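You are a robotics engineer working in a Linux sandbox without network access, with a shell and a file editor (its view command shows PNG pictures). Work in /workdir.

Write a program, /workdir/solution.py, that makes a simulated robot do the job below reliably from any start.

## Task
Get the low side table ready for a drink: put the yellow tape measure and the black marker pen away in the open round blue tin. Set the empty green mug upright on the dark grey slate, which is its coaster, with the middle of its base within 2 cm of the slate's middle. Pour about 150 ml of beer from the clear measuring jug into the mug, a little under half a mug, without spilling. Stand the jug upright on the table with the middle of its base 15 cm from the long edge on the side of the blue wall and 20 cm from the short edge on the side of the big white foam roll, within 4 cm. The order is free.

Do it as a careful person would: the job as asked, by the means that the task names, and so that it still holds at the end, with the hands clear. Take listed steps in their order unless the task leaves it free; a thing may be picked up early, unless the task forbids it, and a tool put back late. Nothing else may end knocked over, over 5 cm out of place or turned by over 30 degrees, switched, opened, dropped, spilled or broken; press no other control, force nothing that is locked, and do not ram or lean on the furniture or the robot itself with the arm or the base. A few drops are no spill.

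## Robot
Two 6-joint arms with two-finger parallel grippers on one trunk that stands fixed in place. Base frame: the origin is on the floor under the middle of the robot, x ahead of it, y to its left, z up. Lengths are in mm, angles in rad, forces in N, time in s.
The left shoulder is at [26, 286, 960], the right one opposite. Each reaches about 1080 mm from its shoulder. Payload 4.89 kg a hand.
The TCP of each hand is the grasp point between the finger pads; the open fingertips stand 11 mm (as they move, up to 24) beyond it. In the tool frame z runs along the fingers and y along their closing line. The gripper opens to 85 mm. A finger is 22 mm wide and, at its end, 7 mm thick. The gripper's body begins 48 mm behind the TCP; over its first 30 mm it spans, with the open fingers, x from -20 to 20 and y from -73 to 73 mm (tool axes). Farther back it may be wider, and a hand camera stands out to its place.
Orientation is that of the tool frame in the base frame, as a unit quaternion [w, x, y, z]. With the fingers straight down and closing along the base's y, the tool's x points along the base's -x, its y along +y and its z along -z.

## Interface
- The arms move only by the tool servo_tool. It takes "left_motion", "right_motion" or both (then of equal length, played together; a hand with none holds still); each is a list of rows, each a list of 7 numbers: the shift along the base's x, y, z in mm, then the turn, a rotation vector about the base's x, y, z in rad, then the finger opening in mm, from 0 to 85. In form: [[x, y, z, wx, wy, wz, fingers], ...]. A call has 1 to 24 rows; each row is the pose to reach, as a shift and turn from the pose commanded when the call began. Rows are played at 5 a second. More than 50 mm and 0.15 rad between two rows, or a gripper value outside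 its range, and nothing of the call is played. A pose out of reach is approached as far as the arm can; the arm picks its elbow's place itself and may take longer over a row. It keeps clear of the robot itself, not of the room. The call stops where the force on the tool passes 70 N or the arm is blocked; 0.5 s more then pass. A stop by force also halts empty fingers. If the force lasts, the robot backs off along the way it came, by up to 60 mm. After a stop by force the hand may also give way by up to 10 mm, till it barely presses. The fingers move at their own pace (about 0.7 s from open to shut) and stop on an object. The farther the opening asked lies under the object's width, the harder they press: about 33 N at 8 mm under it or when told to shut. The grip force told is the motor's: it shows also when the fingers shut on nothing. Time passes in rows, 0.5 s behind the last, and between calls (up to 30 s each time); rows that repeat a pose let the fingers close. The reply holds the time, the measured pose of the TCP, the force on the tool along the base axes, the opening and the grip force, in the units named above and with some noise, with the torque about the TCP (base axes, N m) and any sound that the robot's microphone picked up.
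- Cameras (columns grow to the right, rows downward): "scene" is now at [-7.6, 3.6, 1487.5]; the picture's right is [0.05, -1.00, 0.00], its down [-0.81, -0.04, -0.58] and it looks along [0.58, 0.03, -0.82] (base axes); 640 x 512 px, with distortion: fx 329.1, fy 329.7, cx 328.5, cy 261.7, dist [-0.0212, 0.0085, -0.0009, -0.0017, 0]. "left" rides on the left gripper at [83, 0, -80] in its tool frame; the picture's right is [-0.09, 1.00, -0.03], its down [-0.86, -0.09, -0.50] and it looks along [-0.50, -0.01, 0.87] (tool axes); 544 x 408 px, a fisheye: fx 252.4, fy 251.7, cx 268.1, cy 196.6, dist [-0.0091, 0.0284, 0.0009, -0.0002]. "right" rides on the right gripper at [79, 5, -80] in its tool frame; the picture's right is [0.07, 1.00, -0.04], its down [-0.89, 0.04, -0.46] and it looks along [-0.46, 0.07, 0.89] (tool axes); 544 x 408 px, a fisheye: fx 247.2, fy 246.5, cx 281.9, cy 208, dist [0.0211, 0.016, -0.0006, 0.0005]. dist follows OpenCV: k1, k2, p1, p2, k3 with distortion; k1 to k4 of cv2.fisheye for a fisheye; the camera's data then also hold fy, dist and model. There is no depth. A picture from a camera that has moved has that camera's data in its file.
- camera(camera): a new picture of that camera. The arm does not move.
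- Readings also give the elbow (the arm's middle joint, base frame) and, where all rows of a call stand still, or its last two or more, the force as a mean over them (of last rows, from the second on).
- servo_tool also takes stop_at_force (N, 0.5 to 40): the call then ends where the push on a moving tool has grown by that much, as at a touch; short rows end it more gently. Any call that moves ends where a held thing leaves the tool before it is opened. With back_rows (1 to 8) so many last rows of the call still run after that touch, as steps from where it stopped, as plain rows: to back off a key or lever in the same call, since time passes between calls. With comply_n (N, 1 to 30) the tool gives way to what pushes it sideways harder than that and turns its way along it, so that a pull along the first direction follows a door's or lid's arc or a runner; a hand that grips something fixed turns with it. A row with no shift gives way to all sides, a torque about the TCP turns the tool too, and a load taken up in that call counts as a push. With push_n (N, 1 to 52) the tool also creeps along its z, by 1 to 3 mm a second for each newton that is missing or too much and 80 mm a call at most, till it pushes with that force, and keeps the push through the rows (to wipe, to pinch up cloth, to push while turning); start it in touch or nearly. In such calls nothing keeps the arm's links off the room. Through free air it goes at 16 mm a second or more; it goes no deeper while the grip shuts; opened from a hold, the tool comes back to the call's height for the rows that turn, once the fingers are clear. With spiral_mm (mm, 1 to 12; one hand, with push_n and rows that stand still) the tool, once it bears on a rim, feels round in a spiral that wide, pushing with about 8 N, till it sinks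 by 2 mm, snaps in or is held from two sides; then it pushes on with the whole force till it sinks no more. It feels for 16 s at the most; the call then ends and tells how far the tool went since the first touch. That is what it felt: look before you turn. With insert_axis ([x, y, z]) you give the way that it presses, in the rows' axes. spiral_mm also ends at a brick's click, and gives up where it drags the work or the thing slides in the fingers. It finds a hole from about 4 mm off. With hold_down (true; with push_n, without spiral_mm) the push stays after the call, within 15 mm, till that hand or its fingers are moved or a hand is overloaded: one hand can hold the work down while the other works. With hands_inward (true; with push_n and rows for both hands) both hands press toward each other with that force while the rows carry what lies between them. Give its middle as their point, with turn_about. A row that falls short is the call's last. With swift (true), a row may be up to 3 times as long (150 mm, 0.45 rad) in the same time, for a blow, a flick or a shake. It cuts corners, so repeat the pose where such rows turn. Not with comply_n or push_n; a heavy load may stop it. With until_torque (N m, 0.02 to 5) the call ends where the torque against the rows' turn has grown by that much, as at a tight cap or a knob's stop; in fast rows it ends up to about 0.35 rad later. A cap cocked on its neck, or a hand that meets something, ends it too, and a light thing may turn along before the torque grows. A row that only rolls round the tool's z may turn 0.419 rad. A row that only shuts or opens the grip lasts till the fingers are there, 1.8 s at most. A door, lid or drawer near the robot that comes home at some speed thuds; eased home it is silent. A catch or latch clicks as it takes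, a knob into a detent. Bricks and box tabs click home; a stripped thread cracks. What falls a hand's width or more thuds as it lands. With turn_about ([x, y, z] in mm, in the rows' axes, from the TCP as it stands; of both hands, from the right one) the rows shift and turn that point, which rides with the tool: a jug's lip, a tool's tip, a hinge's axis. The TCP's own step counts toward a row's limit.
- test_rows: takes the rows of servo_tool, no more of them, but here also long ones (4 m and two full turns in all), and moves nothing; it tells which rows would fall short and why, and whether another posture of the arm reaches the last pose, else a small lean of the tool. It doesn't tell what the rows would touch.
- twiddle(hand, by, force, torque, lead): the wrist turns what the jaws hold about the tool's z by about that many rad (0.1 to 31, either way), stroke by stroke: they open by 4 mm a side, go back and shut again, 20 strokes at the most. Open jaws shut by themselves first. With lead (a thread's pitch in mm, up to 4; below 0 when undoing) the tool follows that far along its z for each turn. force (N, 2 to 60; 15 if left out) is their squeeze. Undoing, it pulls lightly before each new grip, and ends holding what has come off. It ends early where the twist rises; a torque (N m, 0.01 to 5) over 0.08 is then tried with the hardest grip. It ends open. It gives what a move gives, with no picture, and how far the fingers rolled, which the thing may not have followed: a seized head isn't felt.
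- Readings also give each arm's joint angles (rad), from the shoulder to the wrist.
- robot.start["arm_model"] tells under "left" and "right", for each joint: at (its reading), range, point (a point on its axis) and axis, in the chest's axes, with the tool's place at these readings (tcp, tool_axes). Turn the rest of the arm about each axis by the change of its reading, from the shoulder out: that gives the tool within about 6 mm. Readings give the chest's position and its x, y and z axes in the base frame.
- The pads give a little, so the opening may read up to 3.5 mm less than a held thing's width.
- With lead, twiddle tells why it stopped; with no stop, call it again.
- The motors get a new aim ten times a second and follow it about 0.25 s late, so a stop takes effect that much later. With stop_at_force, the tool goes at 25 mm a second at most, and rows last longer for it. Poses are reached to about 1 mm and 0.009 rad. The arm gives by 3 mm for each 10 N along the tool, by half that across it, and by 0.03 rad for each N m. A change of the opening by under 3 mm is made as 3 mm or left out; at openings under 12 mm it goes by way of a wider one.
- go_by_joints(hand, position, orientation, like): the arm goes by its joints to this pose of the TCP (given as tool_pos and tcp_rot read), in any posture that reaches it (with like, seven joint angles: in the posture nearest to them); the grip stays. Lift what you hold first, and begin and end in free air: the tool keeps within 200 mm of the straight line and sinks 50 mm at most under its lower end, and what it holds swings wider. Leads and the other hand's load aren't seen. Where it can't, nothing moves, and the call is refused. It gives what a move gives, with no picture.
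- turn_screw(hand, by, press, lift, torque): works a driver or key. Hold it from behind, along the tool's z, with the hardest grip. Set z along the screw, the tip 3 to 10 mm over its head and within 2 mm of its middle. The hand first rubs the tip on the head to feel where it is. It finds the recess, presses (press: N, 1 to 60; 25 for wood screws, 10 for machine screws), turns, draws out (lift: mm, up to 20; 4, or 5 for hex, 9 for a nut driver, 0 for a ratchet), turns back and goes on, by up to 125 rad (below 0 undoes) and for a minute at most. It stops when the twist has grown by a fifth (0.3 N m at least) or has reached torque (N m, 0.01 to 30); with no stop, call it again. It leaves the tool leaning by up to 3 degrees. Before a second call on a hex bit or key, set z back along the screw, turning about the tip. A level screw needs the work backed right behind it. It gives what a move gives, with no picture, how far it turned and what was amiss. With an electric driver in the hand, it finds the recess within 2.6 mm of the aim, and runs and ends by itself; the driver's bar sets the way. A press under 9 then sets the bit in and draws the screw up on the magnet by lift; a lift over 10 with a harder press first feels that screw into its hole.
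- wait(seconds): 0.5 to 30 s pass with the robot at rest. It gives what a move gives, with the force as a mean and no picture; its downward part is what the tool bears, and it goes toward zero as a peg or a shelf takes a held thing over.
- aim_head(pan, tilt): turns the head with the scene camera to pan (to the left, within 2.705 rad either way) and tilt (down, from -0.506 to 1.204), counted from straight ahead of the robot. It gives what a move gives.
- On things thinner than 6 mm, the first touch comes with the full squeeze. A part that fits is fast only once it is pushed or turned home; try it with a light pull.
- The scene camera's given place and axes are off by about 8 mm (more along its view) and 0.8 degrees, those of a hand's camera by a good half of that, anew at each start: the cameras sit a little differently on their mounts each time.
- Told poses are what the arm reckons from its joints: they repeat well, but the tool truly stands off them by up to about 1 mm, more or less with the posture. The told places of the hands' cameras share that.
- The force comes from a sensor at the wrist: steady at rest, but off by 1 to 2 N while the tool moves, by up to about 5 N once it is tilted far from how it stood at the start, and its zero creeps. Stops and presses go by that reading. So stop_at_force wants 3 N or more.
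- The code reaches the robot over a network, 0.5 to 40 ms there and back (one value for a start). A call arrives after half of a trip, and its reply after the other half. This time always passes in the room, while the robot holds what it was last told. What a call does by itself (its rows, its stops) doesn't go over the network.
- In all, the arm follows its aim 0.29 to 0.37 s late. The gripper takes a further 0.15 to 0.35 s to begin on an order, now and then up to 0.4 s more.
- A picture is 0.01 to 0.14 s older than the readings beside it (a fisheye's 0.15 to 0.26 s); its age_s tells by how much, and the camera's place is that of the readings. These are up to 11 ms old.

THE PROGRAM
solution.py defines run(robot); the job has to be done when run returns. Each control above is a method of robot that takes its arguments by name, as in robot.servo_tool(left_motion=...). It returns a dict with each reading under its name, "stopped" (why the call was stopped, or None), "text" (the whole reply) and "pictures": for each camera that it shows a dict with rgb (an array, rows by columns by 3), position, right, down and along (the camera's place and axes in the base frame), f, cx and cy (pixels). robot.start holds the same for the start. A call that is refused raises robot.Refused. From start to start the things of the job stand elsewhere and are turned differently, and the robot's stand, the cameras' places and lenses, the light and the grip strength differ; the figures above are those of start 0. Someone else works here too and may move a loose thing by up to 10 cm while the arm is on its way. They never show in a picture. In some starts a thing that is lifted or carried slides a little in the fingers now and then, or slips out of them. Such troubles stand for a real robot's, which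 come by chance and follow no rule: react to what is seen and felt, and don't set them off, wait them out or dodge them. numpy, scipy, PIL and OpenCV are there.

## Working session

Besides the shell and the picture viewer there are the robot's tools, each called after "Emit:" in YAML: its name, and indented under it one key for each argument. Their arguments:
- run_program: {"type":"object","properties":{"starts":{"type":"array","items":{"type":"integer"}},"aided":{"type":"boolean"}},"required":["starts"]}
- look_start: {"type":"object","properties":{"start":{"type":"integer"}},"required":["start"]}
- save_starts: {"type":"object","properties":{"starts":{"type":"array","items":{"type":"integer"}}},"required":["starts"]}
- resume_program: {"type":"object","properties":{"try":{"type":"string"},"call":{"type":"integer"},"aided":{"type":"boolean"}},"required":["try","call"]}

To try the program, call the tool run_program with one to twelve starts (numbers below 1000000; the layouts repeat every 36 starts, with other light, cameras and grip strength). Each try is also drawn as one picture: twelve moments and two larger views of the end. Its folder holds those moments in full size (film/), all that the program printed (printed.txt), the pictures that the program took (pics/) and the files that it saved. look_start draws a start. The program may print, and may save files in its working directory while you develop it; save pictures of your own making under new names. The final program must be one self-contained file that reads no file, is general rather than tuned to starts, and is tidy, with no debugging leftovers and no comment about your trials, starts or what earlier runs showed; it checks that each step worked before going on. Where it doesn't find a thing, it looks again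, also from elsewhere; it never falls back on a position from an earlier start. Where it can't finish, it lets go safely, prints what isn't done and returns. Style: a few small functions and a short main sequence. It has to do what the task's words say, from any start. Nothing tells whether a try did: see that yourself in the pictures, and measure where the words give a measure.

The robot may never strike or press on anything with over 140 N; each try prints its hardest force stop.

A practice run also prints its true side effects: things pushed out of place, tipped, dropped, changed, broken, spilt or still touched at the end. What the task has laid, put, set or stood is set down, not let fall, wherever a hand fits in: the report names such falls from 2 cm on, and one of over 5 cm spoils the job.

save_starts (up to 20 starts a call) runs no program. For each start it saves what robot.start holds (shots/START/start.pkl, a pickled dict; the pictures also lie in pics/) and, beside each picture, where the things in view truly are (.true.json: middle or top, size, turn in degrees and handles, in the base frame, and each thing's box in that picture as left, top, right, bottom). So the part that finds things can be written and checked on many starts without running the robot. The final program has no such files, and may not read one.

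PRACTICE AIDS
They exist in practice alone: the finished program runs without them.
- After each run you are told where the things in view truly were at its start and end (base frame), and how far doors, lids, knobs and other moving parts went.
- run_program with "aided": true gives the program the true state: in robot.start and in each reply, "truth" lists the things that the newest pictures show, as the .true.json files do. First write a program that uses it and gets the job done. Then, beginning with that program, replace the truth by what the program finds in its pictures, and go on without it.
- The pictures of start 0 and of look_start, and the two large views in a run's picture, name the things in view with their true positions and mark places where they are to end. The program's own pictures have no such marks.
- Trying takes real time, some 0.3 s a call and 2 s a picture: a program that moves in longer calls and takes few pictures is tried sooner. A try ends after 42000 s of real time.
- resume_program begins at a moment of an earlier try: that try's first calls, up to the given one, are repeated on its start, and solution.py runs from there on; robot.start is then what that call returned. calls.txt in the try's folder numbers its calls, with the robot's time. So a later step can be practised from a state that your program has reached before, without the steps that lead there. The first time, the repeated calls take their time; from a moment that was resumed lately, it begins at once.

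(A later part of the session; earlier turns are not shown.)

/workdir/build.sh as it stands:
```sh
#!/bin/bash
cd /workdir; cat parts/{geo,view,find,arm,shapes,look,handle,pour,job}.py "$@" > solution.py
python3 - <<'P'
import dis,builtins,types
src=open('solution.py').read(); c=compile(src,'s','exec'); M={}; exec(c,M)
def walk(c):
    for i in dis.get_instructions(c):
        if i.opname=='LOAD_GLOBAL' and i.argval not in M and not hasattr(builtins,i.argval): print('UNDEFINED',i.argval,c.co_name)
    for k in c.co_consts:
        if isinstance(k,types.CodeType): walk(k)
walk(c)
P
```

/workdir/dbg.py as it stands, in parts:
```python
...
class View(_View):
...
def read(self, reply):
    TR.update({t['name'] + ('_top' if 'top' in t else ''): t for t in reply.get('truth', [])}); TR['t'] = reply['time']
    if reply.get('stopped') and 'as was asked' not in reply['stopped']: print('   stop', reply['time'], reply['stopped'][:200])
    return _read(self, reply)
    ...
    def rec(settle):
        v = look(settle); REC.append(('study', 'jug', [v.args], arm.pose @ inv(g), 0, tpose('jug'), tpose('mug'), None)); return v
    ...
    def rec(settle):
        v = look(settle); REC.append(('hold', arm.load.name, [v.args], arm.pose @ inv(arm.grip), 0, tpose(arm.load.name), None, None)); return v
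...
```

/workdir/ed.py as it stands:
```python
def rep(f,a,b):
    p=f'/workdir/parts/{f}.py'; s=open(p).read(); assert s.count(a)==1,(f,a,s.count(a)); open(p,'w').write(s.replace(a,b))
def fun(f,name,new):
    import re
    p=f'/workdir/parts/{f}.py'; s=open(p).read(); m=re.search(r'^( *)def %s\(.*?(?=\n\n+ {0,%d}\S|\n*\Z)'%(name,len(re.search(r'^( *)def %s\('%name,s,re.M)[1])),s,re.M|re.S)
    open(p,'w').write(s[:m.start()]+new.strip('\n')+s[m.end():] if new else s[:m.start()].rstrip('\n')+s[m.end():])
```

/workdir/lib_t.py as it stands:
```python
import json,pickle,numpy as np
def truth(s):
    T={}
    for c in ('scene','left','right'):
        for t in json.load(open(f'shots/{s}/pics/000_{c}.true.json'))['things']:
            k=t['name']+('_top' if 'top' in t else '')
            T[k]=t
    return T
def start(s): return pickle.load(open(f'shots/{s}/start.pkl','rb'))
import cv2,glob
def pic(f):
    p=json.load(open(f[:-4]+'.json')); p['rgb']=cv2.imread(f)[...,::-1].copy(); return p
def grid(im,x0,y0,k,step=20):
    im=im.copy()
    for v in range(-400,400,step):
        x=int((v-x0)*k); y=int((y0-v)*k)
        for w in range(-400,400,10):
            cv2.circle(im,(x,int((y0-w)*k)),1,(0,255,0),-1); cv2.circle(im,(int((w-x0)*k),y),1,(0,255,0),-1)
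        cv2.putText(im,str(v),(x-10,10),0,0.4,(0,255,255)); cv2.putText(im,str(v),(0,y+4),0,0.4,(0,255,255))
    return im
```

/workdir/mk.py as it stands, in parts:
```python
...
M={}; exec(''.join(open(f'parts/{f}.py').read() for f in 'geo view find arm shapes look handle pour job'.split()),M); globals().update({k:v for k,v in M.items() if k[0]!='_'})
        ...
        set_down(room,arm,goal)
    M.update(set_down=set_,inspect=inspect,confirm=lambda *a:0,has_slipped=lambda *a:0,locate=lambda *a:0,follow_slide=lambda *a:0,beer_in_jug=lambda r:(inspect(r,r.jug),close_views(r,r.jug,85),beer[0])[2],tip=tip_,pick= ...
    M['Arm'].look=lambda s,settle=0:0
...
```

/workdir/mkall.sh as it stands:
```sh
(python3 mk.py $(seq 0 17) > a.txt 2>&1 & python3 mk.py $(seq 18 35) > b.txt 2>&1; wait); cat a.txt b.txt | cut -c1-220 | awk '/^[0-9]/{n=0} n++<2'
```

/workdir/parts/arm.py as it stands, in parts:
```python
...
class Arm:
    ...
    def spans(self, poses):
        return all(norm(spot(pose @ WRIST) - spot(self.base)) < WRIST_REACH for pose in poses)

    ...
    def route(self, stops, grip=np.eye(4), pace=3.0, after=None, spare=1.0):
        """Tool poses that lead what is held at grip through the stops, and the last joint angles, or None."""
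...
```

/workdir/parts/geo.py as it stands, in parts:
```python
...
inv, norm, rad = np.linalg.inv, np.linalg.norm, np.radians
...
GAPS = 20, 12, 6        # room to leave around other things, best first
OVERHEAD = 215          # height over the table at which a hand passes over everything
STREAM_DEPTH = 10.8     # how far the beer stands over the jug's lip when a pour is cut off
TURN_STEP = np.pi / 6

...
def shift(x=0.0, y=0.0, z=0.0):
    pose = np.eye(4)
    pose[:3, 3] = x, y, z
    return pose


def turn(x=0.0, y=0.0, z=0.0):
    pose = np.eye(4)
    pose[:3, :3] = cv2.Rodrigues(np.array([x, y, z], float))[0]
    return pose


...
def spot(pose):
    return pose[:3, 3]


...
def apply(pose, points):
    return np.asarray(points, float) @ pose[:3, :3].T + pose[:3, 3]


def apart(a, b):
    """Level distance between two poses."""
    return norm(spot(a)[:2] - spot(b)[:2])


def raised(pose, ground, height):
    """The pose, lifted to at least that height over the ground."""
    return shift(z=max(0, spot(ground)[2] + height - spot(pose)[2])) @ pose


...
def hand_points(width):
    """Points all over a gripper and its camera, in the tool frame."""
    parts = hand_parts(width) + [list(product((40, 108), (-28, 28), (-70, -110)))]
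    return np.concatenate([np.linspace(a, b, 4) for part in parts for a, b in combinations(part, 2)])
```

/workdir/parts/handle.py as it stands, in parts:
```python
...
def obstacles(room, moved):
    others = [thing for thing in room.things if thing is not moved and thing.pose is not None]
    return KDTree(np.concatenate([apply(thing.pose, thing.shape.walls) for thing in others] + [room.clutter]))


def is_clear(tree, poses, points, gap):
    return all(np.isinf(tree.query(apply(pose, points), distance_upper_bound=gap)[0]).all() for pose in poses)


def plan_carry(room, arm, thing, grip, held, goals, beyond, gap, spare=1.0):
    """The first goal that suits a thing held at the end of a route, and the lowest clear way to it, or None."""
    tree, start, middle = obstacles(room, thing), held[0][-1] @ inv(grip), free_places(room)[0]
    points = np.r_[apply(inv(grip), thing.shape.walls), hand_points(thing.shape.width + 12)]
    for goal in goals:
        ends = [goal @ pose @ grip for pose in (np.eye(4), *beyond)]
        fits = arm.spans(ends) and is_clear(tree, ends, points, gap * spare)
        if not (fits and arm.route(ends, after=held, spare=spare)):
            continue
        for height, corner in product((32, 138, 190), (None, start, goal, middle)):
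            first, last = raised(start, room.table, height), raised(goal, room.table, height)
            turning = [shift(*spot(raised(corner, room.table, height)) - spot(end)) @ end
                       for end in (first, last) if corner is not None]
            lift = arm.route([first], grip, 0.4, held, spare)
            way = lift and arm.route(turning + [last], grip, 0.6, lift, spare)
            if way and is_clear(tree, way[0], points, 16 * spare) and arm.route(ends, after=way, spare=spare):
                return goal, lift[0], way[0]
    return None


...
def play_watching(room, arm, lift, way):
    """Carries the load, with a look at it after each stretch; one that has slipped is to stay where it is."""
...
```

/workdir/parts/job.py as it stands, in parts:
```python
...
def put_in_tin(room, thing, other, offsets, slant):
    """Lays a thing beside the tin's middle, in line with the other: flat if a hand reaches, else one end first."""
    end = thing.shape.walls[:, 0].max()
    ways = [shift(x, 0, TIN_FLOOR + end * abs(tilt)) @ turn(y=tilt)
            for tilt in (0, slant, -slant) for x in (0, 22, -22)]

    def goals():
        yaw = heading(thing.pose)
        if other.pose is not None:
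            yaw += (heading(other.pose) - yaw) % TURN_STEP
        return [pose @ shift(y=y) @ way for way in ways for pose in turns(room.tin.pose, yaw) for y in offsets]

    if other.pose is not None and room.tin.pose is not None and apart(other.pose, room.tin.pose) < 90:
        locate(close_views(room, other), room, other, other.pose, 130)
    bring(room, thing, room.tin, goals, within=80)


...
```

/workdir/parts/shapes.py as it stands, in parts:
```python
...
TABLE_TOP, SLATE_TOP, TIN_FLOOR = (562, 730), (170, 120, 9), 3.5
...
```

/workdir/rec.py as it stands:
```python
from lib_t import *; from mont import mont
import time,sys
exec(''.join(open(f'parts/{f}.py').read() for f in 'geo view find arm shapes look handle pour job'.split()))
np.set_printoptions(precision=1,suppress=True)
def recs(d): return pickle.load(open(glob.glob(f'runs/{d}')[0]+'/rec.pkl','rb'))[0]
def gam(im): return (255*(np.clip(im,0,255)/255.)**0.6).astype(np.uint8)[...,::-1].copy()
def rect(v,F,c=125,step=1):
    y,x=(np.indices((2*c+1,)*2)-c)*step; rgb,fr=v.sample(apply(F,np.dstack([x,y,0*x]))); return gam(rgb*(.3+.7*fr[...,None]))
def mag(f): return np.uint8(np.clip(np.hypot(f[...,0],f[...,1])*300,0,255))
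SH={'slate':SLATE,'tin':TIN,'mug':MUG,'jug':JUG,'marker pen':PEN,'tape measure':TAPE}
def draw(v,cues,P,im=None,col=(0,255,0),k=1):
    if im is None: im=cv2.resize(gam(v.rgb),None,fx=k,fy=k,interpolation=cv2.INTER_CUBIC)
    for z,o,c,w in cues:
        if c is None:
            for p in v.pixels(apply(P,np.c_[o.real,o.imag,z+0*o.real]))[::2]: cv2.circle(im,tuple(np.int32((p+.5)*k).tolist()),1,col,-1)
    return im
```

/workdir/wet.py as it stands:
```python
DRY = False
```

```bash
cd /workdir && sed -i 's/confirm=lambda \*a:0/confirm=lambda *a,**k:0/' mk.py && python3 - <<'P'
s=open('mk.py').read()
s=s.replace("    M.update(set_down=set_,","    def pw(room,arm,lift,way): log.append('^%.0f'%(spot(lift[-1]@inv(arm.grip))[2]-z)); play_watching(room,arm,lift,way)\n    M.update(play_watching=pw,")
open('mk.py','w').write(s)
P
time bash mkall.sh | awk '{$2=$3=$4="";print}' | paste - - | cut -c1-200
```

```text
0    378s mug:r0 ^32 mar:l0 tap:l17 ^138 jug:r4 ^32 h-25 ^33	1    366s mug:r0 ^32 mar:l0 tap:l0 ^138 jug:r4 ^32 h-75 ^33
2    360s mug:r0 ^190 mar:l0 tap:r17 ^138 jug:r4 ^32 h-25 ^33	3    375s mug:r0 ^32 mar:l0 tap:l0 ^138 jug:r4 ^32 h-15 ^33
4    398s mug:r0 ^32 mar:l0 tap:l17 ^138 jug:r4 ^32 h-25 ^33	5    364s mug:r0 ^32 mar:l0 tap:l0 ^138 jug:r4 ^32 h-25 ^33
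6    376s mug:r0 ^190 mar:l0 tap:l0 ^138 jug:r4 ^32 h-15 ^33	7    373s mug:r0 ^138 mar:l0 tap:l0 ^138 jug:r4 ^32 h-15 ^33
8    383s mug:r0 ^32 mar:l17 tap:l0 ^138 jug:r15 ^32 jug:r4 ^32 h-15 ^33	9    362s mug:r0 ^32 mar:l0 tap:l0 ^138 jug:r4 ^32 h-25 ^33
10    399s mug:r0 ^190 mar:l17 tap:l0 ^138 jug:r4 ^32 jug:r4 ^32 h-15 ^33	11    373s mug:r0 ^190 mar:l0 tap:l0 ^138 jug:r4 ^32 h-15 ^33
12    386s mug:r0 ^138 mar:l0 tap:l0 ^138 jug:r4 ^32 h-75 ^33	13    406s mug:r0 ^32 mar:l0 tap:l17 ^138 jug:r4 ^32 h-75 ^33
14    393s mug:r0 ^138 mar:l0 tap:l0 ^138 jug:r4 ^32 h-25 ^33	15    380s mug:r0 ^190 mar:l0 tap:l0 ^138 jug:r4 ^32 h-15 ^33
16    362s mug:r0 ^32 mar:l0 tap:l0 ^138 jug:r4 ^32 h-15 ^33	17    367s mug:r0 ^190 mar:l0 tap:l17 ^138 jug:r4 ^32 h-75 ^33
18    399s mug:r0 ^32 mar:l0 tap:l17 ^138 jug:r4 ^32 jug:r4 ^32 h-15 ^33	19    361s mug:r0 ^32 mar:l0 tap:l17 ^138 jug:r4 ^32 h-15 ^33
20    373s mug:r0 ^32 mar:l0 tap:l0 ^138 jug:r4 ^32 h-15 ^33	21    355s mug:r0 ^190 mar:l0 tap:l0 ^138 jug:r4 ^32 h-25 ^33
22    365s mug:r0 ^138 mar:l0 tap:l17 ^138 jug:r4 ^32 h-25 ^33	23    377s mug:r0 ^32 mar:l0 tap:l17 ^138 jug:r4 ^32 h-15 ^33
24    383s mug:r0 ^190 mar:l0 tap:l17 ^138 jug:r4 ^32 h-25 ^33	25    373s mug:r0 ^32 mar:l0 tap:l0 ^138 jug:r4 ^32 h-15 ^33
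26    387s mug:r0 ^32 mar:l0 tap:l17 ^138 jug:r4 ^32 h-25 ^33	27    362s mug:r0 ^190 mar:l0 tap:l0 ^138 jug:r4 ^32 h-25 ^33
28    361s mug:r0 ^32 mar:l0 tap:l0 ^138 jug:r4 ^32 h-15 ^33	29    422s mug:r0 ^32 mar:l0 tap:l17 ^138 jug:r4 ^32 h-15 ^33
30    410s mug:r0 ^32 mar:l0 tap:l0 ^138 jug:r4 ^32 jug:r4 ^32 h-15 ^33	31    390s mug:r0 ^32 mar:l0 tap:l17 ^138 jug:r4 ^32 h-25 ^33
32    374s mug:r0 ^32 mar:l0 tap:l0 ^138 jug:r4 ^32 h-25 ^33	33    370s mug:r0 ^32 mar:r17 tap:r17 ^138 jug:r4 ^32 h-15 ^33
34    387s mug:l0 ^32 mar:l0 tap:l0 ^138 jug:r4 ^32 jug:r4 ^32 h-25 ^33	35    376s mug:r0 ^190 mar:l0 tap:l0 ^138 jug:r4 ^32 h-15 ^33
real	1m52.172s
user	3m41.466s
sys	0m0.137s
```

```bash
cd /workdir && python3 - <<'P'
from ed import *
fun('handle','plan_carry','''
def ways(room, start, goal):
    """Lists of stops from over start to over goal, the lowest and shortest first; a detour's corner is for turning."""
    corners = [room.table @ shift(x, y) for x in (-220, -140, -60) for y in (-290, -200, -110)]
    corners = [start, goal] + sorted(corners, key=lambda corner: apart(start, corner) + apart(corner, goal))
    for height in CARRY_HEIGHTS:
        ends = [raised(end, room.table, height) for end in (start, goal)]
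        yield ends
        for corner in corners:
            turning = [shift(*spot(raised(corner, room.table, height)) - spot(end)) @ end for end in ends]
            yield [ends[0], *turning, ends[1]]


def plan_carry(room, arm, thing, grip, held, goals, beyond, gap, spare=1.0):
    """The first goal that suits a thing held at the end of a route, the lift and a clear way to it, or None."""
    tree, start = obstacles(room, thing), held[0][-1] @ inv(grip)
    points = np.r_[apply(inv(grip), thing.shape.walls), hand_points(thing.shape.width + 12)]
    for goal in goals:
        ends = [goal @ pose @ grip for pose in (np.eye(4), *beyond)]
        fits = arm.spans(ends) and is_clear(tree, ends, points, gap * spare)
        if not (fits and arm.route(ends, after=held, spare=spare)):
            continue
        for first, *stops in ways(room, start, goal):
            fits = is_clear(tree, [stop @ grip for stop in stops], points, 16 * spare)
            lift = fits and arm.route([first], grip, 0.4, held, spare)
            way = lift and arm.route(stops, grip, 0.6, lift, spare)
            if way and is_clear(tree, way[0], points, 16 * spare) and arm.route(ends, after=way, spare=spare):
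                return goal, lift[0], way[0]
    return None
''')
rep('geo','OVERHEAD = 215 ','CARRY_HEIGHTS = 32, 138, 190\nOVERHEAD = 215 ')
rep('geo','CARRY_HEIGHTS = 32, 138, 190\n','')
rep('geo','TURN_STEP =','CARRY_HEIGHTS = 32, 138, 190\nTURN_STEP =')
s=open('parts/job.py').read().replace('''    ways = [shift(x, 0, TIN_FLOOR + end * abs(tilt)) @ turn(y=tilt)
            for''','''    lies = [shift(x, 0, TIN_FLOOR + end * abs(tilt)) @ turn(y=tilt)
            for''').replace('@ way for way in ways','@ lie for lie in lies'); open('parts/job.py','w').write(s)
P
./build.sh dbg.py wet.py; time bash mkall.sh | awk '{$3=$4="";print}' | paste - - | cut -c1-200
```

```text
0 4s   378s mug:r0 ^32 mar:l0 tap:l17 ^138 jug:r4 ^32 h-25 ^33	1 8s   366s mug:r0 ^32 mar:l0 tap:l0 ^138 jug:r4 ^32 h-75 ^33
2 8s   357s mug:r0 ^32 mar:l0 tap:r17 ^138 jug:r4 ^32 h-25 ^33	3 5s   375s mug:r0 ^32 mar:l0 tap:l0 ^138 jug:r4 ^32 h-15 ^33
4 6s   398s mug:r0 ^32 mar:l0 tap:l17 ^138 jug:r4 ^32 h-25 ^33	5 5s   364s mug:r0 ^32 mar:l0 tap:l0 ^138 jug:r4 ^32 h-25 ^33
6 7s   375s mug:r0 ^32 mar:l0 tap:l0 ^138 jug:r4 ^32 h-15 ^33	7 7s   372s mug:r0 ^32 mar:l0 tap:l0 ^138 jug:r4 ^32 h-15 ^33
8 5s   383s mug:r0 ^32 mar:l17 tap:l0 ^138 jug:r15 ^32 jug:r4 ^32 h-15 ^33	9 8s   362s mug:r0 ^32 mar:l0 tap:l0 ^138 jug:r4 ^32 h-25 ^33
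10 6s   398s mug:r0 ^32 mar:l17 tap:l0 ^138 jug:r4 ^32 jug:r4 ^32 h-15 ^33	11 8s   372s mug:r0 ^32 mar:l0 tap:l0 ^138 jug:r4 ^32 h-15 ^33
12 5s   386s mug:r0 ^32 mar:l0 tap:l0 ^138 jug:r4 ^32 h-75 ^33	13 6s   406s mug:r0 ^32 mar:l0 tap:l17 ^138 jug:r4 ^32 h-75 ^33
14 6s   392s mug:r0 ^32 mar:l0 tap:l0 ^138 jug:r4 ^32 h-25 ^33	15 7s   379s mug:r0 ^32 mar:l0 tap:l0 ^138 jug:r4 ^32 h-15 ^33
16 6s   362s mug:r0 ^32 mar:l0 tap:l0 ^138 jug:r4 ^32 h-15 ^33	17 6s   365s mug:r0 ^32 mar:l0 tap:l17 ^138 jug:r4 ^32 h-75 ^33
18 4s   399s mug:r0 ^32 mar:l0 tap:l17 ^138 jug:r4 ^32 jug:r4 ^32 h-15 ^33	19 8s   361s mug:r0 ^32 mar:l0 tap:l17 ^138 jug:r4 ^32 h-15 ^33
20 7s   373s mug:r0 ^32 mar:l0 tap:l0 ^138 jug:r4 ^32 h-15 ^33	21 6s   355s mug:r0 ^32 mar:l0 tap:l0 ^138 jug:r4 ^32 h-25 ^33
22 6s   365s mug:r0 ^32 mar:l0 tap:l17 ^138 jug:r4 ^32 h-25 ^33	23 5s   377s mug:r0 ^32 mar:l0 tap:l17 ^138 jug:r4 ^32 h-15 ^33
24 7s   382s mug:r0 ^32 mar:l0 tap:l17 ^138 jug:r4 ^32 h-25 ^33	25 8s   373s mug:r0 ^32 mar:l0 tap:l0 ^138 jug:r4 ^32 h-15 ^33
26 4s   387s mug:r0 ^32 mar:l0 tap:l17 ^138 jug:r4 ^32 h-25 ^33	27 6s   361s mug:r0 ^32 mar:l0 tap:l0 ^138 jug:r4 ^32 h-25 ^33
28 6s   361s mug:r0 ^32 mar:l0 tap:l0 ^138 jug:r4 ^32 h-15 ^33	29 7s   422s mug:r0 ^32 mar:l0 tap:l17 ^138 jug:r4 ^32 h-15 ^33
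30 8s   410s mug:r0 ^32 mar:l0 tap:l0 ^138 jug:r4 ^32 jug:r4 ^32 h-15 ^33	31 7s   390s mug:r0 ^32 mar:l0 tap:l17 ^138 jug:r4 ^32 h-25 ^33
32 7s   374s mug:r0 ^32 mar:l0 tap:l0 ^138 jug:r4 ^32 h-25 ^33	33 4s   370s mug:r0 ^32 mar:r17 tap:r17 ^138 jug:r4 ^32 h-15 ^33
34 7s   387s mug:l0 ^32 mar:l0 tap:l0 ^138 jug:r4 ^32 jug:r4 ^32 h-25 ^33	35 8s   376s mug:r0 ^32 mar:l0 tap:l0 ^138 jug:r4 ^32 h-15 ^33
real	1m56.623s
user	3m49.909s
sys	0m0.138s
```

```bash
cd /workdir && cat > moves.py <<'P'
from rec import *
import os
for d in sorted(glob.glob('runs/%s_*'%sys.argv[1])):
    if not os.path.exists(d+'/rec.pkl'): continue
    try: R=recs(d[5:])
    except Exception as e: continue
    first={}; conf={}; o=[]
    for i,r in enumerate(R):
        P=r[5] if r[5] is not None else r[6]
        if r[0]=='confirm': conf[r[1]]=conf.get(r[1],0)+1 if R[i-1][:2]==r[:2] else max(conf.get(r[1],0),1) if conf.get(r[1],0)>=2 else 1
        if P is None or r[0] not in('locate','confirm'): continue
        if r[1] in first and apart(first[r[1]],P)>15 and (conf.get(r[1],0)<2 or r[0]=='confirm'): o.append('%s %.0f at %s#%d(conf %d)'%(r[1],apart(first[r[1]],P),r[0],i,conf.get(r[1],0)))
        first[r[1]]=P
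    if o: print(d[5:],o)
P
python3 moves.py '0[12]?'; grep -l "been moved" runs/*/printed.txt | xargs grep -c "been moved"
```

```text
013_start2 ['mug 330 at locate#11(conf 1)', 'marker pen 362 at locate#17(conf 1)', 'tape measure 350 at locate#23(conf 1)', 'jug 116 at locate#31(conf 1)']
014_start12 ['mug 60 at confirm#8(conf 1)', 'mug 350 at locate#14(conf 1)', 'marker pen 379 at locate#20(conf 1)', 'tape measure 164 at locate#26(conf 1)', 'jug 99 at locate#34(conf 1)']
014_start18 ['mug 368 at locate#11(conf 1)', 'marker pen 355 at locate#17(conf 1)', 'tape measure 235 at locate#23(conf 1)', 'jug 270 at locate#28(conf 1)', 'jug 206 at locate#52(conf 1)']
014_start22 ['mug 356 at locate#11(conf 1)', 'marker pen 382 at locate#17(conf 1)', 'tape measure 428 at locate#23(conf 1)', 'jug 107 at locate#31(conf 1)']
014_start33 ['mug 256 at locate#11(conf 1)', 'marker pen 428 at locate#17(conf 1)', 'tape measure 390 at locate#23(conf 1)', 'jug 93 at locate#50(conf 1)']
014_start34 ['mug 179 at locate#11(conf 1)', 'marker pen 380 at locate#17(conf 1)', 'tape measure 313 at locate#23(conf 1)', 'jug 162 at locate#28(conf 1)', 'jug 201 at locate#33(conf 1)']
014_start8 ['mug 89 at locate#10(conf 1)', 'mug 252 at locate#14(conf 1)', 'marker pen 358 at locate#20(conf 1)', 'tape measure 342 at locate#26(conf 1)', 'jug 94 at locate#53(conf 1)']
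015_start33 ['mug 100 at confirm#8(conf 1)']
015_start8 ['mug 62 at locate#10(conf 1)']
016_start18 ['mug 93 at confirm#8(conf 1)']
020_start739 ['tin 97 at locate#26(conf 1)']
runs/014_start12/printed.txt:1
runs/014_start18/printed.txt:4
runs/014_start33/printed.txt:4
runs/014_start8/printed.txt:4
runs/015_start3/printed.txt:1
runs/015_start33/printed.txt:1
runs/015_start4/printed.txt:1
runs/016_start18/printed.txt:1
runs/017_start402/printed.txt:1
runs/020_start734/printed.txt:7
runs/020_start739/printed.txt:1
```

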